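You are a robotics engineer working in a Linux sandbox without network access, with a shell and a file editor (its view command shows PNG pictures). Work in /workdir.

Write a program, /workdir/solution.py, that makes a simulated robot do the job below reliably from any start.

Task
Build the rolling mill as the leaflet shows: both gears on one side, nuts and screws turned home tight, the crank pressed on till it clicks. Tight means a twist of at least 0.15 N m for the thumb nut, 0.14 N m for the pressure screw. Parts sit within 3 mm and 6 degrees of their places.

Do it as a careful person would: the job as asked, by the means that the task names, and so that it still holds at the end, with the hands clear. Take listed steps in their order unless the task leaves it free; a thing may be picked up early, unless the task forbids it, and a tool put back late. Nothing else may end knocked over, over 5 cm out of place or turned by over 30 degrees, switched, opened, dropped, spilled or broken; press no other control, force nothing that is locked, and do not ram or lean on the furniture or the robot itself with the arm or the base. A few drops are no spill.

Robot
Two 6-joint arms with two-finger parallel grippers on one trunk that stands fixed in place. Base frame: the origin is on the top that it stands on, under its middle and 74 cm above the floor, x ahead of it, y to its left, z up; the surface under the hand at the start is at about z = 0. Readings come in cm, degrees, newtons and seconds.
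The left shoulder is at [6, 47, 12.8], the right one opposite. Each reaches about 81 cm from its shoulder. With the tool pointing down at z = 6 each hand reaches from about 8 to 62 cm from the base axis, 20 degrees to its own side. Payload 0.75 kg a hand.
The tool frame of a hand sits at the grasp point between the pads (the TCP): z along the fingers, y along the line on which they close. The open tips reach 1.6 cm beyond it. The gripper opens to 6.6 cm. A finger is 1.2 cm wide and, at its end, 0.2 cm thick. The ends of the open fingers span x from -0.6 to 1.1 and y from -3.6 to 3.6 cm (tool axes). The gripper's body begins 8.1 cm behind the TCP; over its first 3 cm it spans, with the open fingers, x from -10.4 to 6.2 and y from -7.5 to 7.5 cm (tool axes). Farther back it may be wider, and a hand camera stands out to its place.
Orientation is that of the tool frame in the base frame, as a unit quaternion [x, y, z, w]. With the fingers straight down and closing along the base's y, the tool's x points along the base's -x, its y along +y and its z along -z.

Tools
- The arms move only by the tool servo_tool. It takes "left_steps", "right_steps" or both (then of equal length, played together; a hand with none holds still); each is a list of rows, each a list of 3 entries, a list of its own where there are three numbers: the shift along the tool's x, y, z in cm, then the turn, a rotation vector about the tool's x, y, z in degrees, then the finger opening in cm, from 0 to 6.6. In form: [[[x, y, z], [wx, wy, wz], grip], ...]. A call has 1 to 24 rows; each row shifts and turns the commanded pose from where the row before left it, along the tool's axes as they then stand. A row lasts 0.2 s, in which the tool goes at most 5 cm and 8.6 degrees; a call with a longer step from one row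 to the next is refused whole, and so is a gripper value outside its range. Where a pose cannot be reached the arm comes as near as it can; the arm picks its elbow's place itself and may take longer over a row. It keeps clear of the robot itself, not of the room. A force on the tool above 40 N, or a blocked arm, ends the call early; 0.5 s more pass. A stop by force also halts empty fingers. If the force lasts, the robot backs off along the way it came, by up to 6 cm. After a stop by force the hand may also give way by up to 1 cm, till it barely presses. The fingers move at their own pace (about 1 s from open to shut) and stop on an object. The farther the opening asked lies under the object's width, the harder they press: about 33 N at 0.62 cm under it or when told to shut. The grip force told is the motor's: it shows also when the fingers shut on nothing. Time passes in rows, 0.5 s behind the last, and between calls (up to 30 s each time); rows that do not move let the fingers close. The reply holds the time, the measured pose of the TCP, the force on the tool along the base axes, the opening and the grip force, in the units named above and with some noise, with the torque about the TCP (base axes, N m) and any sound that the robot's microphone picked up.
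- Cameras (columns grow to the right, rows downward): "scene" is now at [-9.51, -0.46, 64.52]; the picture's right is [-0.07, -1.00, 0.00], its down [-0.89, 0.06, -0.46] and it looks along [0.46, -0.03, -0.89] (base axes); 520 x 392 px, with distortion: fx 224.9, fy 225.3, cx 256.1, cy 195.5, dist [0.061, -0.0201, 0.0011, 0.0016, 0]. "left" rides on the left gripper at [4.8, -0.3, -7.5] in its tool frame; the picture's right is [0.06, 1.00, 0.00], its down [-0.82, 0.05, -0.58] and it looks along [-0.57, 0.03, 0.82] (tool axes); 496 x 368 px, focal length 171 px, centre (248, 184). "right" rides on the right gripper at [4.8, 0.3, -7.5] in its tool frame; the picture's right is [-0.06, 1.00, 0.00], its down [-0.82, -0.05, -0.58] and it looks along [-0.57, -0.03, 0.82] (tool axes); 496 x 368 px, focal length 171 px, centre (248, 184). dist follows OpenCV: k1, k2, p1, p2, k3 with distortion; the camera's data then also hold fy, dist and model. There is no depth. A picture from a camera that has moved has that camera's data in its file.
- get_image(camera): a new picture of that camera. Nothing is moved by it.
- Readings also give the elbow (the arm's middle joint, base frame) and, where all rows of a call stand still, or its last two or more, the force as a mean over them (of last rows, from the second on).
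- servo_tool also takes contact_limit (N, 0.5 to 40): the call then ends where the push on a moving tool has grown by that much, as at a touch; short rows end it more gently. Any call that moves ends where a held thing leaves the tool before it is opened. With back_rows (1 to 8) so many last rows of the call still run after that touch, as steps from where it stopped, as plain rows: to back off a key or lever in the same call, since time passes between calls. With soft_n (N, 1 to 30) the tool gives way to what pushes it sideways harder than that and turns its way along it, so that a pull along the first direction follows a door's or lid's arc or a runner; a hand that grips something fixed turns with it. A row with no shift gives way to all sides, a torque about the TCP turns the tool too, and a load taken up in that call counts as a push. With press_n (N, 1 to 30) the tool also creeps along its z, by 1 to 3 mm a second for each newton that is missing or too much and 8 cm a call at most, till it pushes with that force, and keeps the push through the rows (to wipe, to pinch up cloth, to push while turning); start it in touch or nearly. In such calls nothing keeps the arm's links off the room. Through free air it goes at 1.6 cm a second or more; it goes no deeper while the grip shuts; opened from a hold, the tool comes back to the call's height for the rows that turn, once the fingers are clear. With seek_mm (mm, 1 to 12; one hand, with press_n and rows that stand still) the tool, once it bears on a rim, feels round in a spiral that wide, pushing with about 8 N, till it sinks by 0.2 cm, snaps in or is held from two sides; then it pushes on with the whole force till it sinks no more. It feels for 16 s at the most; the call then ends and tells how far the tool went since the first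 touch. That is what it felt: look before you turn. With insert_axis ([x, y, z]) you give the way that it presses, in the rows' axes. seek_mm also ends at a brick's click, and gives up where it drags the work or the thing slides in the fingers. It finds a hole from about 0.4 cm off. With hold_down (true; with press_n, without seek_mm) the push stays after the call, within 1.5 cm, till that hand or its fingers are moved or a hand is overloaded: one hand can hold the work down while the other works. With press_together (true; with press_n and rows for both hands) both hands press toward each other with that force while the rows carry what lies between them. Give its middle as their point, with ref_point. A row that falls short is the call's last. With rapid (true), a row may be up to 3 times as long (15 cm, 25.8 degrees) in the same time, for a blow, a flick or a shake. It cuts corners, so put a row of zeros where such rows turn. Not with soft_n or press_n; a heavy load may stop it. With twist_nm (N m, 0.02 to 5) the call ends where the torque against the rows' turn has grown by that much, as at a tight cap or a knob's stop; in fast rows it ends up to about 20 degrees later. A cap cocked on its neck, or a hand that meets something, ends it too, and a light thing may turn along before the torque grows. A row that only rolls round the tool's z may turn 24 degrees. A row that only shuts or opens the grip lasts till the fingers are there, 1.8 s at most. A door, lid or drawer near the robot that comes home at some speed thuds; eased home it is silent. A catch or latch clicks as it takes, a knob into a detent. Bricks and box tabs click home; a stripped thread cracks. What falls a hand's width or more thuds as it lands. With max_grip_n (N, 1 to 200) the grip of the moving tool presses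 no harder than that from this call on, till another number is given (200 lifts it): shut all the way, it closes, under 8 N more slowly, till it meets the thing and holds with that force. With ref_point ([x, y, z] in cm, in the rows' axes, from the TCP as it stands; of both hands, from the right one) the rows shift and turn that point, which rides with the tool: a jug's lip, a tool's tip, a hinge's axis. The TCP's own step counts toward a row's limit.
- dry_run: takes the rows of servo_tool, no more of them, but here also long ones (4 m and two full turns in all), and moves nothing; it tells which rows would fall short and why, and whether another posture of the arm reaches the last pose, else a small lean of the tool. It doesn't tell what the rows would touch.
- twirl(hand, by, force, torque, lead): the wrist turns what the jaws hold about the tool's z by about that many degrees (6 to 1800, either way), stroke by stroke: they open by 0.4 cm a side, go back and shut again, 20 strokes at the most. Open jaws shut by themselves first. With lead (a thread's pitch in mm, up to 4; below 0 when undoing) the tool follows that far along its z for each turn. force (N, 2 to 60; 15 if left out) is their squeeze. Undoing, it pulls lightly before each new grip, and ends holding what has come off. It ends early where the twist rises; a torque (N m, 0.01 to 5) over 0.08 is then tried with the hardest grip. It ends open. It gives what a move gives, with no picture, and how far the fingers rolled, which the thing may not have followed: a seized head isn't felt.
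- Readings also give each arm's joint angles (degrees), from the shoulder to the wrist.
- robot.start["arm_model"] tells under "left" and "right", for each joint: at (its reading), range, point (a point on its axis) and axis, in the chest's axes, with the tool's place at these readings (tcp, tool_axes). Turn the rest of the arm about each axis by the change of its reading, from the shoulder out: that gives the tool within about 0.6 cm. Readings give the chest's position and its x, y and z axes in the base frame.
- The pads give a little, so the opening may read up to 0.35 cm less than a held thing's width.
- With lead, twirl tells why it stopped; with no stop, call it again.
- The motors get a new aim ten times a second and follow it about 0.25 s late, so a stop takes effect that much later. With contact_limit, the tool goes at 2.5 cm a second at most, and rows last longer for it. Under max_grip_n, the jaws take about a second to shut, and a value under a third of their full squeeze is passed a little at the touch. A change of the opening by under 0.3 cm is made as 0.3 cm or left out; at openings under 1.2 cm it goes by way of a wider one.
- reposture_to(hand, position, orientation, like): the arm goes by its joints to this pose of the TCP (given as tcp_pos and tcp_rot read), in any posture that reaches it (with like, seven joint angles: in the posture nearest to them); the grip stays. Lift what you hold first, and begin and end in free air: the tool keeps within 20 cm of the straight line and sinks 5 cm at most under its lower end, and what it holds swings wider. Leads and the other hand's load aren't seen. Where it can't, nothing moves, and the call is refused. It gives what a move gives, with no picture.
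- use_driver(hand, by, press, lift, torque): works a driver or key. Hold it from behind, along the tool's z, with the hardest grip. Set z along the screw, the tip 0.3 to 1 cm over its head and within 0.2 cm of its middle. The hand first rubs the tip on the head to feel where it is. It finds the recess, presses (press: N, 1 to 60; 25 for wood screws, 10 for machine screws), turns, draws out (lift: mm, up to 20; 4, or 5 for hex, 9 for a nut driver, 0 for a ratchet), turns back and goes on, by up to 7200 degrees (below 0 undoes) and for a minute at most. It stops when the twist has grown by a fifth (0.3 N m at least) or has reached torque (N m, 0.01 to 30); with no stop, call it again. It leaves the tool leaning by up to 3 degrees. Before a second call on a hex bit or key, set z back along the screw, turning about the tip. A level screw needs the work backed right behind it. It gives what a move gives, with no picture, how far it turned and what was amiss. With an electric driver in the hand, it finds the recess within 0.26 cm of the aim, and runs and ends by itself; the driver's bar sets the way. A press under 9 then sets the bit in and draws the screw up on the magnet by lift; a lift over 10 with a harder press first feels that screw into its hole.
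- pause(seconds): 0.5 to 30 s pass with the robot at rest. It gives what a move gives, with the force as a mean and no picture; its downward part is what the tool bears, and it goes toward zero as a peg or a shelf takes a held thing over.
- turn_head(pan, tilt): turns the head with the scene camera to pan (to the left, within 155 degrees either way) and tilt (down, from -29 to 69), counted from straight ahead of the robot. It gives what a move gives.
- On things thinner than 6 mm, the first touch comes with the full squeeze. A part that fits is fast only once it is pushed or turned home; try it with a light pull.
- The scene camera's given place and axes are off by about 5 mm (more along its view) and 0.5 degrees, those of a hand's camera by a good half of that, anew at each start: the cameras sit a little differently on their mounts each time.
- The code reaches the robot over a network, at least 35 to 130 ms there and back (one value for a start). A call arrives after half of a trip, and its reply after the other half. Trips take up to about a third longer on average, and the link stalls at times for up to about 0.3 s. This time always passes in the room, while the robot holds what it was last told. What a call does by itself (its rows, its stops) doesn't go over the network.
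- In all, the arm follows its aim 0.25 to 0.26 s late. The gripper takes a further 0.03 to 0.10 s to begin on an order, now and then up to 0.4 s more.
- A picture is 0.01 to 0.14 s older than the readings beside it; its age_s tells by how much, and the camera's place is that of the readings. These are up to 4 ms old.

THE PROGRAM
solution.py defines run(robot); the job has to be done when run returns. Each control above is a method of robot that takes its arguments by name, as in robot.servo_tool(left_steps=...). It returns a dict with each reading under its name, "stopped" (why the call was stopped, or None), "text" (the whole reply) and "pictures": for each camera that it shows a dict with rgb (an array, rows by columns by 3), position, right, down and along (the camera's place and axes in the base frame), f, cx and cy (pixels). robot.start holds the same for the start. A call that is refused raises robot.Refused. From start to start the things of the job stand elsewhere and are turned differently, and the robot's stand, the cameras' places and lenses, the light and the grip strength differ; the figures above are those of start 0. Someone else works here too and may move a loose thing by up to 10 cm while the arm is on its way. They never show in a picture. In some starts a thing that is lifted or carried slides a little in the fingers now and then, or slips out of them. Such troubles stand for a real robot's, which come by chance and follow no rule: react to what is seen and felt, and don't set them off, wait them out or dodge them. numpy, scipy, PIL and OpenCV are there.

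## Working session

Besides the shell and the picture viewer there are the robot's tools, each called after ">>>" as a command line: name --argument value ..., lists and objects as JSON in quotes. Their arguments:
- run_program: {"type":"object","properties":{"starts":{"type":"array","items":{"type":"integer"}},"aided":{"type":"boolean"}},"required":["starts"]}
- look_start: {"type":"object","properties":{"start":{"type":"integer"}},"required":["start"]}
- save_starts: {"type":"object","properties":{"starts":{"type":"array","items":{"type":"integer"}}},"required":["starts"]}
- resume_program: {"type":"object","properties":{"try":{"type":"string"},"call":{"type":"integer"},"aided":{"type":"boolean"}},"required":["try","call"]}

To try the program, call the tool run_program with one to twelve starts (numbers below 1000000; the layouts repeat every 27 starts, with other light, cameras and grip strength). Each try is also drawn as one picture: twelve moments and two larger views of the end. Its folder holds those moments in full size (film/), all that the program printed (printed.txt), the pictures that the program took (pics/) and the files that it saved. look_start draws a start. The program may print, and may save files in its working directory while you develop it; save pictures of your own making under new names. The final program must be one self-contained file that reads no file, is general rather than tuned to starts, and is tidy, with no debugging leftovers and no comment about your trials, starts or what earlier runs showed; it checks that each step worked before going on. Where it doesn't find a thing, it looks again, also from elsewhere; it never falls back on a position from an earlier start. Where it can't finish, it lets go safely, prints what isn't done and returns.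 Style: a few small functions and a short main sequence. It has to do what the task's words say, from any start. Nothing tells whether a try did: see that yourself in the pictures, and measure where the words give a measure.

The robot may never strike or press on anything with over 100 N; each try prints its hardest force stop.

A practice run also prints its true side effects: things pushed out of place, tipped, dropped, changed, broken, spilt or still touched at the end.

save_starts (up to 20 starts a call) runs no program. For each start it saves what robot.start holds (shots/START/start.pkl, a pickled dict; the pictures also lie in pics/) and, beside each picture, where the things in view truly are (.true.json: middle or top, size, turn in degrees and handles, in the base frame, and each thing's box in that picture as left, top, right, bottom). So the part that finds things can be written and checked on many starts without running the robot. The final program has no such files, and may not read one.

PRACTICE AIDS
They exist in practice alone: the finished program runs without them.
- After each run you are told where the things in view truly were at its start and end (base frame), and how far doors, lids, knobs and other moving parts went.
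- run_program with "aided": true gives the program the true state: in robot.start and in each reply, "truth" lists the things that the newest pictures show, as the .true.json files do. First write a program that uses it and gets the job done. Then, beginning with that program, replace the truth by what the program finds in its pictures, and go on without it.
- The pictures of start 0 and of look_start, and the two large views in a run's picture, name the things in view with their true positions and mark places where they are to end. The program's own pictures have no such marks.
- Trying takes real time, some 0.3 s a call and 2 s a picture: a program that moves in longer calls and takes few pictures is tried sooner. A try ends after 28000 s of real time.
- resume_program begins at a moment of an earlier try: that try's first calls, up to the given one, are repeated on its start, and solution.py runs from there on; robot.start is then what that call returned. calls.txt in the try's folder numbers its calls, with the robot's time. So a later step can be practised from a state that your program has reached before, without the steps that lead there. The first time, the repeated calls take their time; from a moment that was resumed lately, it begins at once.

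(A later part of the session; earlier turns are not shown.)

```bash
cd /workdir; ls; wc -l src/*.py; cat build.sh; ls runs | tail -20
```

```text
build.sh
data.py
ed.py
exp
explib.py
geo.py
kin.py
lib.py
mon.sh
mont.py
old
parts.py
pics
putmlp.py
runs
shots
solution.py
src
start0
sub.py
t1.py
t10.py
t11.py
t12.py
t13.py
t14.py
t15.py
t16.py
t17.py
t18.py
t19.py
t2.py
t20.py
t21.py
t22.py
t23.py
t24.py
t25.py
t26.py
t27.py
t28.py
t29.py
t3.py
t30.py
t31.py
t32.py
t33.py
t34.py
t35.py
t36.py
t37.py
t38.py
t39.py
t4.py
t40.py
t41.py
t42.py
t43.py
t44.py
t45.py
t46.py
t47.py
t48.py
t49.py
t5.py
t50.py
t51.py
t52.py
t53.py
t54.py
t55.py
t56.py
t57.py
t58.py
t59.py
t6.py
t60.py
t61.py
t62.py
t7.py
t8.py
t9.py
v
vw.py
  139 src/a_geom.py
   86 src/b_models.py
  218 src/c_vision.py
  217 src/d_arm.py
   57 src/dev.py
  132 src/e_find.py
  197 src/f_plan.py
  158 src/g_bench.py
  207 src/h_skills.py
  116 src/i_fasten.py
   59 src/y_main.py
   16 src/z_run.py
 1602 total
#!/bin/bash
# build.sh exp.py : development build; without argument: the final program
cd /workdir
if [ -z "$1" ]; then cat src/[a-z]_*.py > solution.py; else cat src/[a-y]_*.py src/dev.py "$@" > solution.py; fi
cat src/[a-y]_*.py src/dev.py > lib.py
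python3 -c "import ast;ast.parse(open('solution.py').read())"
038_start18
038_start22
038_start5
038_start8
039_start10
040_start10
041_start10
042_start18
043_start18
044_start18
045_start10
046_start12
046_start16
046_start19
046_start20
046_start21
046_start23
046_start24
046_start9
047_start12
```

```bash
cd /workdir; cat src/a_geom.py src/b_models.py
```

```text
"""Builds the rolling mill with two arms. Lengths are in cm; poses are 4x4 matrices."""
from collections import namedtuple
from functools import lru_cache
from itertools import cycle, islice, product

import cv2
import numpy as np
from scipy import ndimage
from scipy.optimize import least_squares
from scipy.spatial import ConvexHull
from scipy.spatial.transform import Rotation

# ---------------------------------------------------------------- geometry

X, Y, Z = np.eye(3)
RNG = np.random.default_rng(0)


class Trouble(Exception):
    """A step did not work."""


def norm(v):
    return np.linalg.norm(v, axis=-1)


def unit(v):
    return np.asarray(v, float) / np.maximum(norm(v), 1e-12)[..., None]


def angle(a, b):
    return np.degrees(np.arccos(np.clip(unit(a) @ unit(b), -1, 1)))


def pose(p=(0, 0, 0), R=np.eye(3)):
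    T = np.eye(4)
    T[:3, :3], T[:3, 3] = R, p
    return T


def twist(d):
    """The pose for a shift and a rotation vector."""
    return pose(d[:3], cv2.Rodrigues(np.array(d[3:], float))[0])


def untwist(T):
    return np.r_[T[:3, 3], Rotation.from_matrix(T[:3, :3]).as_rotvec()]


def shift(x=0, y=0, z=0):
    return pose([x, y, z])


def turn(x=0, y=0, z=0):
    return twist(np.radians([0, 0, 0, x, y, z]))


def inv(T):
    return pose(-T[:3, :3].T @ T[:3, 3], T[:3, :3].T)


def move(T, points):
    return np.asarray(points, float) @ T[:3, :3].T + T[:3, 3]


def spins(axis, step):
    return [turn(*axis * a) for a in range(0, 360, step)]


def axes(p, z, y):
    """The pose at p with this z axis and its y axis as near to y as can be."""
    x = unit(np.cross(y, z))
    return pose(p, np.c_[x, np.cross(unit(z), x), unit(z)])


def box(xs, ys, zs):
    return np.array([[x, y, z] for x in xs for y in ys for z in zs], float)


def prism(polygon, span, axis):
    return np.vstack([np.insert(np.array(polygon, float), axis, s, 1) for s in span])


def rod(radii, span, axis=2, at=(0, 0), sides=20):
    a = np.arange(sides) * 2 * np.pi / sides
    ring = np.c_[np.cos(a), np.sin(a)] * 2 / (1 + np.cos(np.pi / sides))
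    return np.vstack([prism(ring * r + at, [s], axis) for r, s in zip(np.broadcast_to(radii, len(span)), span)])


def mirrored(solids, axis):
    return solids + [s * (1 - 2 * np.eye(3)[axis]) for s in solids]


class Shape:
    """A union of convex solids, each of one colour, with points sampled along its edges."""

    def __init__(self, solids, colours=0, step=.2):
        self.solids, self.corners, self.colours = solids, np.vstack(solids), np.broadcast_to(colours, len(solids))
        self.centre = (self.corners.min(0) + self.corners.max(0)) / 2
        self.radius = norm(self.corners - self.centre).max()
        self.planes, rows = [], []
        for corners in solids:
            hull = ConvexHull(corners)
            normals = hull.equations[:, :3]
            self.planes.append(np.unique(hull.equations.round(5), axis=0))
            for (f, k), g in np.ndenumerate(hull.neighbors):
                if g > f and normals[f] @ normals[g] < .9999:
                    a, b = corners[np.delete(hull.simplices[f], k)]
                    n = max(1, round(norm(b - a) / step))
                    rows += [[a + (i + .5) / n * (b - a), unit(b - a), normals[f], normals[g]] for i in range(n)]
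        p, t, n1, n2 = np.array(rows).transpose(1, 0, 2)
        cos = (n1 * n2).sum(1)[:, None]
        d1, d2 = .02 * unit(cos * n1 - n2), .02 * unit(cos * n2 - n1)
        c1, c2, e1, e2 = (self.depth(p + d) > 0 for d in (d1 + n1 / 200, d2 + n2 / 200, n1 / 40 - d1, n2 / 40 - d2))
        keep = (~c1 & ~c2) | (~c1 & e1) | (~c2 & e2)
        self.edges = np.stack([p, t, n1, n2], 1)[keep]
        self.skin = np.vstack([self.corners, self.edges[:, 0]])
        self.girth = len(self.seen_from(self.centre + [20, 30, 60])[0])

    def depth(self, points):
        """How deep each point lies inside (negative outside)."""
        return np.max([-(points @ q[:, :3].T + q[:, 3]).max(1) for q in self.planes], 0)

    def hides(self, eye, points):
        points, hit = np.asarray(points), np.zeros(len(points), bool)
        for q in self.planes:
            rate = (points - eye) @ q[:, :3].T
            t = -(q[:, :3] @ eye + q[:, 3] + .015) / np.where(np.abs(rate) < 1e-9, 1e-9, rate)
            hit |= np.where(rate < 0, t, 0).max(1).clip(0) < np.where(rate >= 0, t, 1).min(1).clip(max=1)
        return hit

    def seen_from(self, eye):
        """The edge samples that show from there, and which of them are rims."""
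        p, _, n1, n2 = self.edges.transpose(1, 0, 2)
        a, b = (n1 * (eye - p)).sum(1), (n2 * (eye - p)).sum(1)
        k = np.flatnonzero((a * b < 0) | (((n1 * n2).sum(1) < .7) & (np.maximum(a, b) > 0)))
        k = k[~self.hides(eye, p[k])]
        return self.edges[k], (a * b < 0)[k]


# ---------------------------------------------------------------- the kit and the hand

def flanges(z0, z1):
    return mirrored(mirrored([box([1.555, 1.9], [1.07, 1.35], [z0, z1])], 1), 0)


def bearing_solids():
    groove = [(0, .92), (.39, 1.02), (.68, 1.31), (.78, 1.7)]
    wall = [(.78, 0), (1.555, 0), (1.555, 3.4), (1.03, 3.4), (.78, 3.1)]
    halves = [wall] + [[(p[0], 0), (q[0], 0), p, q] for p, q in zip(groove, groove[1:])]
    return mirrored([prism(h, [-1.35, 1.35], 1) for h in halves], 0) + flanges(0, 3.4)


def roller_solids(end):
    return [rod(1.7, [-2.9, 2.9], 1), rod(.75, [end, 6.08], 1, sides=14), rod(1.77, [6.08, 7.22], 1)]


def frame_solids():
    rounding = ((0, .35), (.1, .1), (.35, 0), (1.05, 0), (1.3, .1), (1.4, .35))
    plate = np.vstack([box([e - 7.5, 7.5 - e], [e - 6.6, 6.6 - e], [z]) for z, e in rounding])
    cheek = [box([-3.58, 3.58], [3.43, 5.37], [1.4, 7])] + mirrored([box([1.62, 3.58], [3.43, 5.37], [7, 15.6])], 0)
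    pins = [rod(.3 if x * y < 0 else .25, [15.6, 17.8 if x * y < 0 else 16.6], 2, (x, y), 10)
            for x in (-2.6, 2.6) for y in (-4.4, 4.4)]
    return [plate, box([-3, 3], [-3.43, 3.43], [1.4, 5.2])] + mirrored(cheek, 1) + pins


def cradles():
    return mirrored([box([x + s * .85, x + s * 1.55], [3.6, 5.2], [.8, 3.2]) for x in (-8.5, -2) for s in (-1, 1)], 1)


TABLE, WOOD, BRONZE, BRASS, BLACK, PALE, RED, TEAL = range(8)
SHAPES = {
    'table': Shape([box([-7, 80], [-62, 62], [-3, 0])], TABLE, 20),
    'frame': Shape(frame_solids(), [TEAL] * 8 + [PALE] * 4, .3),
    'fittings board': Shape([box([-13, 13], [-10.5, 10.5], [0, .8])]
                            + [rod(1.2, [.8, 3], 2, (9.5, y), 12) for y in (.8, 7.2)], WOOD, .4),
    'roller board': Shape([box([-12, 12], [-9.5, 9.5], [0, .8])] + cradles(), WOOD, .4),
    'leaflet': Shape([prism([(-9.65, 0), (-9.35, 0), (5, 26.5), (4.7, 26.5)], [-21, 21], 1),
                      box([-9.4, 9.65], [-21, 21], [0, .3])], PALE, .6),
    'robot': Shape([rod(5, [0, 4]), rod(3.8, [4, 9]), np.vstack([rod(3, [9]), rod(3, [40], 2, (-6, 0))])] + mirrored(
        [move(shift(6, 47) @ turn(z=22.5), rod(10.6, [0, 1], sides=8)), rod([6.5, 6.5, 6], [1, 8, 16], 2, (6, 47), 12)], 1),
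        BLACK, .5),
    'bearing': Shape(bearing_solids(), BRONZE, .15),
    'block': Shape([box([-1.555, 1.555], [-1.35, 1.35], [1, 2.2]), box([-.75, .75], [-1.35, 1.35], [0, 1])]
                   + flanges(1, 2.2), BLACK, .15),
    'drive roller': Shape(roller_solids(-6.17) + [rod(.56, [-7.7, -6.17], 1, sides=12)], [PALE, PALE, BLACK, PALE]),
    'top roller': Shape(roller_solids(-5.8), [PALE, PALE, BLACK]),
    'bridge': Shape([box([-1.36, 1.36], [-3.3, 3.3], [0, 1.4])] + mirrored(
        [box([-3.6, 3.6], [3.3, 5.5], [0, 1.4]), rod(.82, [1.4, 1.8], 2, (0, 4.4), 16)], 1), [TEAL] + [TEAL, BRASS] * 2),
    'nut': Shape([rod(.8, [0, .35], sides=16), rod(1.1, [.35, 1.41], sides=16)]
                 + [rod(.3, [z, z + .03], sides=8) for z in (-.03, 1.41)], BRASS, .15),
    'screw': Shape([rod([.3, .4, .4], [0, .1, 4.8], sides=12), rod(1.5, [4.8, 5.8]), rod(1.22, [5.8, 6])],
                   [PALE, PALE, RED], .15),
    'crank': Shape([rod(1.17, [0, 2.05]), box([1, 6.75], [-.73, .73], [1.13, 1.84]),
                    rod([.8, 1.17, 1.17, .8], [1.9, 2.2, 6.95, 7.25], 2, (6, 0), 16)], [BLACK, BLACK, RED]),
}
SHAPES['bridged frame'] = Shape(frame_solids() + [s + 15.6 * Z for s in SHAPES['bridge'].solids],
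                                [*SHAPES['frame'].colours, *SHAPES['bridge'].colours], .3)

FINGER = np.vstack([box([-.15, .88], [0, .06], [1.63]), box([-1.52, 1.67], [.38, 2.06], [-2.53])])
FINGER_ROOT = np.vstack([rod(1, [.38, 6], 1, (.9, -3.8), 12), box([-2.1], [.25, 6], [-3.2]),
                         box([-2.5, 1.9], [.2, 6], [-7])])


def fingers(opening, solids=(FINGER, FINGER_ROOT)):
    return mirrored([s + Y * opening / 2 for s in solids], 1)


@lru_cache(None)
def hand(opening):
    """What a hand can bump into things with: fingers, rail, two cameras and wrist."""
    root = box([-2.4, 2.8], [.4, 2.7], [-5.5, -8])
    finger = [np.vstack([FINGER, box([-.25, .95], [.22], [1.6])]), np.vstack([FINGER[4:], root])]
    body = [box([-2.7, 2.7], [-7.5, 7.5], [-7.7, -12]), box([2.7, 6.3], [-1.9, 1.9], [-7.3, -11]),
            box([-11.6, -2.7], [-2.3, 2.3], [-8.3, -14]), rod(4, [-12, -23], sides=8)]
    return Shape(fingers(opening, finger) + body, BLACK, .45)


def fingertips(opening):
    """The edges of the fingers that show clearly in their own hand's camera."""
    tips = Shape(fingers(opening, [FINGER]), BLACK, .1)
    x, y, z = tips.edges[:, 0].T
    tips.edges = tips.edges[(z > -2.2) & ~((x > .9) & (np.abs(y) < opening / 2 + .39) & (z < .9))]
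    return tips
```

```bash
cd /workdir; cat src/c_vision.py src/d_arm.py
```

```text
# ---------------------------------------------------------------- pictures

# A small colour model: from a pixel's hue and brightness, against the table's, to the shares of the eight materials.
COLOUR_FEATURES = np.float32([
    [-.66, -1.02, .15, -2.14, -.24, 2.08, -.43, .54, -.76, -1.68],
    [-5.58, .26, -3.41, -2.01, -2.01, -2.85, .44, -3.97, -1.71, 1.7],
    [1.7, 4.19, -3.28, 1.7, 4.33, -2.11, 7.15, -4.34, -8.34, -.98],
    [.3, 2.56, -4, -1.13, -.14, -.8, -2.15, -2.46, -.17, -.78],
    [-.51, .3, -.3, .07, -.3, .31, .08, .46, .3, .28],
    [.12, .42, -.41, .18, .21, .03, -.2, 0, .2, -.36],
])
COLOUR_CLASSES = np.float32([
    [-2.5, 5, 3.4, -.5, -3.5, -1.7, -5.2, 2.1, -6.2, -3.9],
    [0, -2.7, -2.3, -.9, 1.2, 4.6, 2.3, -2.8, 1.6, 1.3],
    [-3.1, -1.7, -4.3, 1.4, .1, 1, -2.3, -3.8, -.1, 3.6],
    [-2.3, -4.9, -1.7, 1.3, -1.5, -2.5, -1.3, 1.9, 2.1, 1.6],
    [2.7, .6, 2.3, 1.7, -.1, 1.6, 4.6, -.2, 1.7, .7],
    [3.2, 1.9, 2.1, -4, 2.3, -.7, .7, .9, -.7, -1],
    [1.5, 1.3, -2.3, -.6, 4.6, -1, .9, -.4, -.8, -.7],
    [.5, .5, 2.9, 1.5, -3.1, -1.4, .3, 2.3, 2.4, -1.6],
])


def colour_shares(image, wood):
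    r, g, b = np.float32(np.log(image + 4) - wood).reshape(-1, 3).T
    light = np.float32([1, 3 * (wood[0] - wood[2] - .4), 3 * (wood.mean() - 4.8)]) @ COLOUR_FEATURES[[0, 4, 5]]
    hidden = COLOUR_FEATURES[1:4].T @ [r - b, 2 * r - 3 * g + b, (r + g + b) / 3] + light[:, None]
    odds = np.exp(COLOUR_CLASSES @ np.tanh(hidden))
    return (odds / odds.sum(0)).reshape(8, *image.shape[:2])


def sample(image, uv):
    uv = np.asarray(uv, np.float32)
    values = cv2.remap(image, uv.reshape(len(uv), -1, 2), None, cv2.INTER_LINEAR)
    return values.reshape(uv.shape[:-1] + image.shape[2:])


class Picture:
    """A picture with its camera's pose T; `free` marks the pixels that the hand does not cover."""

    def __init__(self, data):
        R = Rotation.from_matrix(np.c_[data['right'], data['down'], data['along']]).as_matrix()
        self.T, self.rgb = pose(data['position'], R), data['rgb']
        self.f = np.array([data['f'], data.get('fy', data['f'])])
        self.c = np.array([data['cx'], data['cy']]) - .5
        self.dist = np.array(data.get('dist', np.zeros(5)), float)
        self.smooth = cv2.GaussianBlur(self.rgb.astype(np.float32), (0, 0), .6)
        self.free = np.ones(self.rgb.shape[:2], np.uint8)
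        self.shares = None

    def wood_tone(self):
        """The colour of the lit table top, against which all other colours are judged."""
        uv = self.project(np.mgrid[0:45:.5, -40:40:.5, :1].reshape(3, -1).T)[:, None]
        tone = np.log(sample(self.smooth, uv)[sample(self.free, uv) > 0] + 4)
        tone = tone[np.abs(tone[:, 0] - tone[:, 2] - .65) < .55]
        return np.median(tone[tone.mean(1) > np.percentile(tone.mean(1), 60)], 0)

    def read_colours(self, wood):
        """Nothing can be told of black parts in front of the black robot."""
        self.shares = colour_shares(self.smooth, wood)
        self.shares[BLACK, self.silhouette(SHAPES['robot'].solids, pose()) > 0] = .5

    def project(self, points):
        p = (points - self.T[:3, 3]) @ self.T[:3, :3]
        xy = p[:, :2] / np.maximum(p[:, 2:], .1)
        if self.dist.any():
            k1, k2, p1, p2, _ = self.dist
            r = np.minimum((xy ** 2).sum(1, keepdims=True), 4)
            xy = xy * (1 + r * (k1 + r * k2) + 2 * xy @ [[p2], [p1]]) + r * [p2, p1]
        return xy * self.f + self.c

    def sees(self, points):
        return sample(self.free, self.project(points)[:, None])[:, 0] > 0

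    def paint(self, shape, T):
        """The shape's colour at each pixel of a window round it (-1 beside it), and the window's corner."""
        points = move(T, shape.corners)
        uv = self.project(points).clip(-400, 900)
        corner, cuts = np.floor(uv.min(0)) - 4, np.cumsum([0] + [len(s) for s in shape.solids])
        window = np.full((np.ceil(uv.max(0)) - corner + 5).astype(int)[::-1], -1, np.int16)
        pixels = np.round((uv - corner) * 8).astype(np.int32)
        for k in np.argsort(-np.add.reduceat(norm(points - self.T[:3, 3]), cuts[:-1]) / np.diff(cuts)):
            cv2.fillConvexPoly(window, cv2.convexHull(pixels[cuts[k]:cuts[k + 1]]), int(shape.colours[k]), shift=3)
        return window, corner

    def silhouette(self, solids, T):
        mask = np.zeros_like(self.free)
        for corners in solids:
            points = move(T, corners)
            if ((points - self.T[:3, 3]) @ self.T[:3, 2]).max() > .3:
                uv = np.round(self.project(points).clip(-3000, 3000) * 8).astype(np.int32)
                cv2.fillConvexPoly(mask, cv2.convexHull(uv), 1, shift=3)
        return mask

    def crop(self, corner, size, colours):
        """A window of the free pixels and of these colours' shares."""
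        return [cv2.warpAffine(layer, np.c_[np.eye(2), -corner], tuple(map(int, size[::-1])), flags=cv2.INTER_NEAREST)
                for layer in [self.free] + [self.shares[colour] for colour in colours]]

    def votes(self, shape, T, offsets):
        """For each offset of the shape: the pixels in it that have its colour, less those that have not."""
        window, corner = self.paint(shape, T)
        centre = move(T, shape.centre)
        shifts = self.project(centre + offsets) - self.project(centre[None])
        r = min(int(np.abs(shifts).max()) + 1, 80)
        free, *shares = self.crop(corner - r, np.add(window.shape, 2 * r), set(shape.colours))
        total = sum(cv2.matchTemplate((2 * share - 1) * free, np.float32(window == colour), cv2.TM_CCORR)
                    for colour, share in zip(set(shape.colours), shares))
        return sample(total, shifts[:, None] + r)[:, 0]

    def outline(self, shape, T, others=()):
        """The shape's visible edge points, their pixels, their outward normals there and which are rims."""
        eye = self.T[:3, 3]
        edges, rim = shape.seen_from(move(inv(T), eye))
        if not len(edges):
            return np.zeros((0, 3)), np.zeros((0, 2)), np.zeros((0, 2)), rim
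        p, t, n1, n2 = edges.transpose(1, 0, 2)
        uv, along, out = (self.project(move(T, p + .05 * d)) for d in (0, t, n1 + n2))
        normals = unit(along - uv) @ [[0, 1], [-1, 0]]
        normals *= np.where((normals * (out - uv)).sum(1) < 0, -1, 1)[:, None]
        depth = (move(T, p) - eye) @ self.T[:3, 2]
        ok = (depth > 1) & (norm(along - uv) * depth > .01 * self.f[0]) & self.sees(move(T, p))
        for other in others:
            ok &= ~other.shape.hides(move(inv(other.T), eye), move(inv(other.T) @ T, p))
        return p[ok], uv[ok], normals[ok], rim[ok]

    def nearest_edges(self, uv, normals, rim, colours, reach):
        """How far along each normal the nearest step in the picture lies, and how clear it is (0 to 1)."""
        r = max(2.5 * reach, 2)
        d = np.arange(-r - 1.5, r + 1.51, .5)
        lines = uv[:, None] + d[:, None] * normals[:, None]
        side = (normals @ [[0, 1], [-1, 0]])[:, None]
        profile = sum(sample(self.smooth, lines + k * side) for k in (-1, 0, 1)) / 3
        g = norm(profile[:, 3:-1] - profile[:, 1:-3]) * (sample(self.free, lines[:, 2:-2]) > 0)
        before, here, after = g[:, :-2], g[:, 1:-1], g[:, 2:]
        clear = (here >= after) * (here > before) * here ** 2 / (here ** 2 + 25)
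        weight = np.exp(-.3 * (d[3:-3] / reach) ** 2)
        if self.shares is not None:
            own = sum(sample(self.shares[colour], lines) for colour in set(colours))
            weight = weight * (1 + 3 * rim[:, None] * (own[:, :-6] - own[:, 6:]).clip(-.2, 1))
        k = np.arange(len(uv)), (clear * weight).argmax(1)
        fine = .25 * (before - after)[k] / np.minimum((before - 2 * here + after)[k], -1e-6)
        return d[3:-3][k[1]] + fine.clip(-.5, .5), clear[k]


Fit = namedtuple('Fit', 'T match evidence')  # match: the share of rims found; evidence: all edges found, less those missed


def fit(pictures, shape, T, spread=(2, 2, 2, .15, .15, .15), reaches=(4, 3, 2, 1.5, 1, 1), others=(), pivot=None):
    """Moves the shape from about T onto the pictures' edges. The spread of its shift and turn is along the pivot's axes."""
    T = twist(untwist(T))  # keeps rounding errors from growing over many fits
    P = inv(T) @ (pose(move(T, shape.centre)) if pivot is None else twist(untwist(pivot)))
    start, prior = T @ P, np.diag(1 / np.square(spread))
    for reach in reaches:
        rows = []
        for picture in pictures:
            p, uv, normals, rim = picture.outline(shape, T, others)
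            if len(p):
                C, p = inv(picture.T) @ T @ P, move(inv(P), p)
                seen = move(C, p)
                a = normals * picture.f / seen[:, 2:]
                G = np.c_[a, -(a * seen[:, :2]).sum(1) / seen[:, 2]] @ C[:3, :3]
                rows.append((np.c_[G, np.cross(p, G)], *picture.nearest_edges(uv, normals, rim, shape.colours, reach), rim))
        if sum(row[3].sum() for row in rows) < 10:
            return Fit(T, 0, 0)
        J, gap, clear, rim = map(np.concatenate, zip(*rows))
        off, step = untwist(inv(start) @ T @ P), np.zeros(6)
        for _ in range(4):
            weight = clear / (reach ** 2 + ((gap - J @ step) / .4) ** 2)
            step = np.linalg.solve(J.T @ (J * weight[:, None]) + prior, J.T @ (weight * gap) - prior @ off)
        T = T @ P @ twist(step) @ inv(P)
    miss = np.abs(gap - J @ step)
    return Fit(T, np.mean((clear * (miss < .7))[rim]), np.sum(clear * (miss < 1) - .25) / (shape.girth * len(pictures)))


def contrast(pictures, shape, T):
    """How much more of the shape's colours there is in its outline than round it, up to 1."""
    sums = np.zeros((2, 2))
    for picture in pictures:
        window, corner = picture.paint(shape, T)
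        free, *shares = picture.crop(corner, window.shape, set(shape.colours))
        near, far = (cv2.dilate(np.uint8(window >= 0), np.ones((k, k), np.uint8)) for k in (3, 9))
        own = sum(share * (window == colour) for colour, share in zip(set(shape.colours), shares))
        sums += [[(mask * free * values).sum(), (mask * free).sum()]
                 for mask, values in ((window >= 0, own), (far - near, sum(shares)))]
    return np.subtract(*(sums[:, 0] / (sums[:, 1] + 1)))


def score(pictures, shape, found):
    return (found.evidence + contrast(pictures, shape, found.T)) / 2


def lattice(reach, step):
    return np.stack(np.meshgrid(*(np.arange(-(r // step), r // step + 1) * step for r in reach)), -1).reshape(-1, 3)


def best_pose(pictures, shape, guesses, offsets, keep=4, **options):
    """Tries each guess with each offset by its colours and fits the best of them. Gives pose and score."""
    votes = np.array([sum(picture.votes(shape, T, offsets) for picture in pictures) for T in guesses])
    fits = [fit(pictures, shape, pose(offsets[votes[k].argmax()]) @ guesses[k], **options)
            for k in np.argsort(-votes.max(1))[:keep]]
    return max(((f.T, score(pictures, shape, f)) for f in fits), key=lambda found: found[1])


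def colour_spots(pictures, colours, size, grid, known):
    """The places in a grid that most pictures show in these colours, the likeliest first, besides the known solids."""
    points, total, weights = grid.reshape(-1, 3), 0, 0
    for picture in pictures:
        uv = picture.project(points).reshape(len(grid), -1, 2)
        explained = picture.silhouette(known, pose())
        weight = sample(picture.free * (1 - cv2.dilate(explained, np.ones((5, 5), np.uint8))), uv).ravel()
        weight = weight / np.maximum(norm(points - picture.T[:3, 3]), 20) ** 3
        total, weights = total + weight * sample(picture.shares[colours].sum(0), uv).ravel(), weights + weight
    value = (total / (weights + .3 * 20. ** -3)) ** 2
    value = ndimage.gaussian_filter(value.reshape(grid.shape[:3]), size / norm(points[1] - points[0]), mode='constant')
    peaks = np.flatnonzero((value == ndimage.maximum_filter(value, 5)) & (value > .08))
    return points[peaks[np.argsort(-value.ravel()[peaks])]]

# ---------------------------------------------------------------- the arms

UPPER_ARM, FOREARM, HAND, ELBOW_OFFSET = 30.594, 30., 19.97, np.arctan(.2)
LOWEST, HIGHEST, SLACK = np.radians([[-170, -101, 24, -160, 9, -170], [170, 68, 176, 160, 124, 170], [2, 2, 9, 8, 3, 5]])
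DEAD_BAND, MOST_DROOP = np.radians([[.15, .62, .36, .15, .18, .2], [0, 1.5, 1.5, 0, .7, 0]])
CALIBRATION_SPREAD = np.r_[np.radians([1.2, .5, .5, 3, 2, 2.5]), .8, .6, .1, np.radians([.2, .2]),
                           .04, .04, .04, np.radians([.15, .15, .15])]
OPEN = 6.6
PAD, TIP, CAMERA = np.array([[.37, 0, .93], [.37, 0, 1.63], [4.8, 0, -7.5]])  # in the tool's axes


def about(axis, radians):
    return cv2.Rodrigues(axis * radians)[0]


def down(x, y, z, heading=0, lean=0):
    """A tool pose with the fingers down, leaning by `lean` toward `heading`, where its camera looks."""
    return shift(x, y, z) @ turn(z=heading) @ turn(y=180 - lean)


class Arm:
    """One arm. It learns where its tool truly is, and leads each joint through its friction."""

    def __init__(self, robot, side, last_seen):
        self.robot, self.side, self.sign, self.last_seen = robot, side, 1 if side == 'left' else -1, last_seen
        self.shoulder = np.add(robot.start['chest position'], robot.start['arm_model'][side]['point'][1])
        self.errors, self.sightings = np.zeros(len(CALIBRATION_SPREAD)), []
        self.note(robot.start)
        self.aim, self.goal, self.droop, self.way = self.q, self.q, np.zeros(6), np.zeros(6)
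        self.grip, self.load, self.width, self.wood = OPEN, None, 0, None
        self.told_mount = self.mount = inv(self.forward(self.q)) @ Picture(robot.start['pictures'][side]).T

    # Kinematics as read from the motors.

    def forward(self, q):
        waist, forearm = about(Z, q[0]), about(Y, q[1] + q[2])
        wrist = self.elbow(q) + waist @ forearm[:, 2] * FOREARM
        R = waist @ forearm @ about(Z, q[3]) @ about(Y, q[4]) @ about(Z, q[5])
        return pose(wrist + HAND * R[:, 2], R)

    def elbow(self, q):
        return self.shoulder + about(Z, q[0]) @ about(Y, q[1] + ELBOW_OFFSET)[:, 2] * UPPER_ARM

    def backward(self, T, near):
        """The joint angles for a tool pose, with the wrist turned like `near`."""
        x, y, z = wrist = T[:3, 3] - HAND * T[:3, 2] - self.shoulder
        bend = np.arccos(np.clip((wrist @ wrist - UPPER_ARM ** 2 - FOREARM ** 2) / (2 * UPPER_ARM * FOREARM), -1, 1))
        lift = np.arctan2(np.hypot(x, y), z) - np.arctan2(FOREARM * np.sin(bend), UPPER_ARM + FOREARM * np.cos(bend))
        R = (about(Z, np.arctan2(y, x)) @ about(Y, lift + bend)).T @ T[:3, :3]
        sign = 1 if R[0, 2] * np.cos(near[3]) + R[1, 2] * np.sin(near[3]) >= 0 else -1
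        roll, pitch = np.arctan2(sign * R[1, 2], sign * R[0, 2]), sign * np.arccos(np.clip(R[2, 2], -1, 1))
        rest = (about(Z, roll) @ about(Y, pitch)).T @ R
        return np.array([np.arctan2(y, x), lift - ELBOW_OFFSET, bend + ELBOW_OFFSET, roll, pitch,
                         np.arctan2(rest[1, 0], rest[0, 0])])

    # True kinematics: the joints' zero errors, their sag and a shift of the base are added.

    def joint_errors(self, q, errors):
        reach = np.sin(q[1] + q[2])
        return errors[:6] + np.r_[0, errors[9] * (reach + np.sin(q[1] + ELBOW_OFFSET) - 1.3), errors[10] * (reach - .8), 0, 0, 0]

    def tool_at(self, q, errors):
        return pose(errors[6:9]) @ self.forward(q + self.joint_errors(q, errors))

    def camera_at(self, q, errors):
        return self.tool_at(q, errors) @ self.mount @ twist(errors[11:])

    def joints_for(self, T, near=np.zeros(6)):
        q = self.backward(pose(-self.errors[6:9]) @ T, near)
        return q - self.joint_errors(q - self.errors[:6], self.errors)

    def within_reach(self, q, slack=0):
        """Inside the joints' ranges or no farther out than now, with the left elbow kept in from the wall."""
        inside = (np.minimum(LOWEST, self.goal - .01) + slack < q) & (q < np.maximum(HIGHEST, self.goal + .01) - slack)
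        wall = max(abs(self.shoulder[1]) + 8, self.elbow(self.goal)[1] + .2) - 25 * np.min(slack).clip(max=0)
        return inside.all() and self.elbow(q)[1] < wall

    def gap_to_base(self, q, points):
        """How far points of the hand are from the space round the arm's base that the robot keeps it out of."""
        x, y, z = (move(self.forward(q), points) - self.shoulder * (1 - Z)).T
        return np.max([np.hypot(x, y) - 11.2, .25 * x - .97 * self.sign * y - 10.05, z - 9], 0).min()

    @property
    def tool(self):
        return self.tool_at(self.q, self.errors)

    def calibrate(self, q, camera, at):
        """Learns the errors from one more true camera pose, which was measured on a thing at `at`."""
        self.sightings.append((q, inv(camera) @ pose(at), pose(-np.array(at))))

        def misfit(errors):
            gaps = [untwist(A @ self.camera_at(joints, errors) @ B) for joints, B, A in self.sightings]
            return np.r_[np.ravel(gaps / np.repeat([.05, .004], 3)), errors / CALIBRATION_SPREAD]
        self.errors = least_squares(misfit, self.errors, x_scale=CALIBRATION_SPREAD, loss='soft_l1', f_scale=2,
                                    max_nfev=6).x

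    # Readings and pictures.

    def note(self, reply):
        self.reply, self.opening = reply, reply[self.side + '_opening']
        T = pose(reply[self.side + '_tcp_pos'], Rotation.from_quat(reply[self.side + '_tcp_rot']).as_matrix())
        self.q = self.backward(T, np.radians(reply[self.side + '_joint angles'][1:]) * -self.sign)
        return reply

    def look(self):
        picture = Picture(self.robot.get_image(camera=self.side)['pictures'][self.side])
        picture.side, picture.q = self.side, self.backward(picture.T @ inv(self.told_mount), self.q)
        picture.T, picture.tool = self.camera_at(picture.q, self.errors), self.tool_at(picture.q, self.errors)
        covered = picture.silhouette(fingers(self.opening), picture.T @ inv(self.mount))
        covered[310:] = 1
        picture.free = cv2.erode(1 - covered, np.ones((5, 5), np.uint8), borderValue=0)
        self.wood = picture.wood_tone() if self.wood is None else self.wood
        picture.read_colours(self.wood)
        return picture

    def find_mount(self):
        """Measures where the camera truly sits on the hand, from the open fingers' edges."""
        picture = self.look()
        picture.T, picture.free, picture.shares = self.mount, np.ones_like(picture.free), None
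        hand, match, _ = fit([picture], fingertips(self.opening), pose(), (.3, .3, .3, .004, .004, .004),
                          (10, 8, 8, 6, 6, 4, 3, 2, 1.5, 1, 1), pivot=pose())
        self.mount = inv(hand) @ self.mount
        return match

    # Motion.

    def line(self, start, T, step):
        """Joint angles along the straight way from the joint angles `start` to the tool pose T."""
        end, begin = self.joints_for(T, start), self.tool_at(start, self.errors)[:3, 3]
        count = int(max(norm(T[:3, 3] - begin) / step, np.degrees(np.abs(end - start)).max() / min(6, 4 * step))) + 1
        path = []
        for t in np.arange(1, count + 1) / count:
            q = start + t * (end - start)
            path.append(self.joints_for(pose(begin + t * (T[:3, 3] - begin), self.tool_at(q, self.errors)[:3, :3]), q))
        return path

    def path(self, start, poses, step):
        path = [start]
        for T in poses:
            path += self.line(path[-1], T, step)
        return path[1:]

    def rows_to(self, aim):
        """The servo rows that take the commanded pose to these joint angles."""
        start, end = self.forward(self.aim), self.forward(aim)
        d = untwist(inv(start) @ end)
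        count = int(max(norm(d[:3]) / 4.9, np.degrees(norm(d[3:])) / 8.5)) + 1
        self.aim = aim
        return [[(about(d[3:], -k / count) @ d[:3] / count).tolist(), np.degrees(d[3:] / count).tolist(), self.grip]
                for k in range(count)]

    def follow(self, path, learn=1, **options):
        """Moves through joint angles and learns from the miss: a small one is droop, the rest lies in the commanded pose."""
        rows, rest = [], self.droop - np.clip(self.droop, -MOST_DROOP, MOST_DROOP)
        self.aim, self.droop = self.aim + rest, self.droop - rest
        for q in path:
            self.way = np.clip(self.way + np.degrees(q - self.goal) / .15, -1, 1)
            rows += self.rows_to(q - self.droop + DEAD_BAND * self.way)
            self.goal = q
        arrived = self.play(rows, **options)
        if learn and arrived:
            self.droop, self.goal = self.droop + learn * np.clip(self.q - self.goal, -.04, .04), self.q
        self.check_load()
        return arrived

    def play(self, rows, **options):
        """Tells whether all rows ran in full. If not, the robot has set the commanded pose to where the arm got."""
        for k in range(0, len(rows), 24):
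            reply = self.note(self.robot.servo_tool(**{self.side + '_steps': rows[k:k + 24]}, **options))
            if reply['stopped'] or 'out of reach' in reply['text']:
                self.aim, self.goal, self.way = self.q - self.droop * (not reply['stopped']), self.q, np.zeros(6)
                return False
        return True

    def go(self, *poses, step=3., **options):
        path = self.path(self.goal, poses, step)
        if not all(self.within_reach(q, -.02) for q in path):
            raise Trouble(f'the {self.side} arm cannot reach there')
        return self.follow(path, **options)

    def set_grip(self, opening, **options):
        self.grip = float(np.clip(opening, 0, OPEN))
        self.play([[[0, 0, 0], [0, 0, 0], self.grip]], **options)

    def roll(self, degrees, rate=24, **options):
        """Turns the last joint alone. Tells whether it got there."""
        count = int(abs(degrees) / rate) + 1
        self.aim, self.goal = (q + [0, 0, 0, 0, 0, np.radians(degrees)] for q in (self.aim, self.goal))
        return self.play([[[0, 0, 0], [0, 0, degrees / count], self.grip]] * count, **options)

    def twist(self):
        """The torque against a turn to the right about the fingers."""
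        return -self.tool[:3, 2] @ self.reply[self.side + '_moment']

    def offset(self, T):
        """How far the load, or else the pads, are from where the tool pose T would have them."""
        return ((self.tool - T) @ np.r_[self.load.T[:3, 3] if self.load else PAD, 1])[:3]

    def aim_at(self, T, way, tolerance=.035):
        """Comes up to a pose along `way`, again and again till the joints' friction leaves the tool on that line."""
        side = unit(np.cross(way, T[:3, 3] - self.shoulder))
        for k in range(12):
            if not self.go(pose(.5 * side - 1.6 * way) @ T, pose(-.6 * way) @ T, T, step=.7, learn=max(.35, 1 / (k + 1))):
                raise Trouble(f'something stops the {self.side} arm')
            if norm(np.cross(self.offset(T), way)) < tolerance + .004 * k and abs(self.offset(T) @ way) < .15:
                return

    def holds(self, width):
        return abs(self.opening + .1 - width) < .35

    def check_load(self):
        if self.load:
            self.last_seen[self.load.kind] = self.tool[:3, 3]
        if self.load and not self.holds(self.width):
            kind, self.load, self.width = self.load.kind, self.load if self.opening > .3 else None, self.opening + .1
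            raise Trouble(f'the {kind} has slipped')
```

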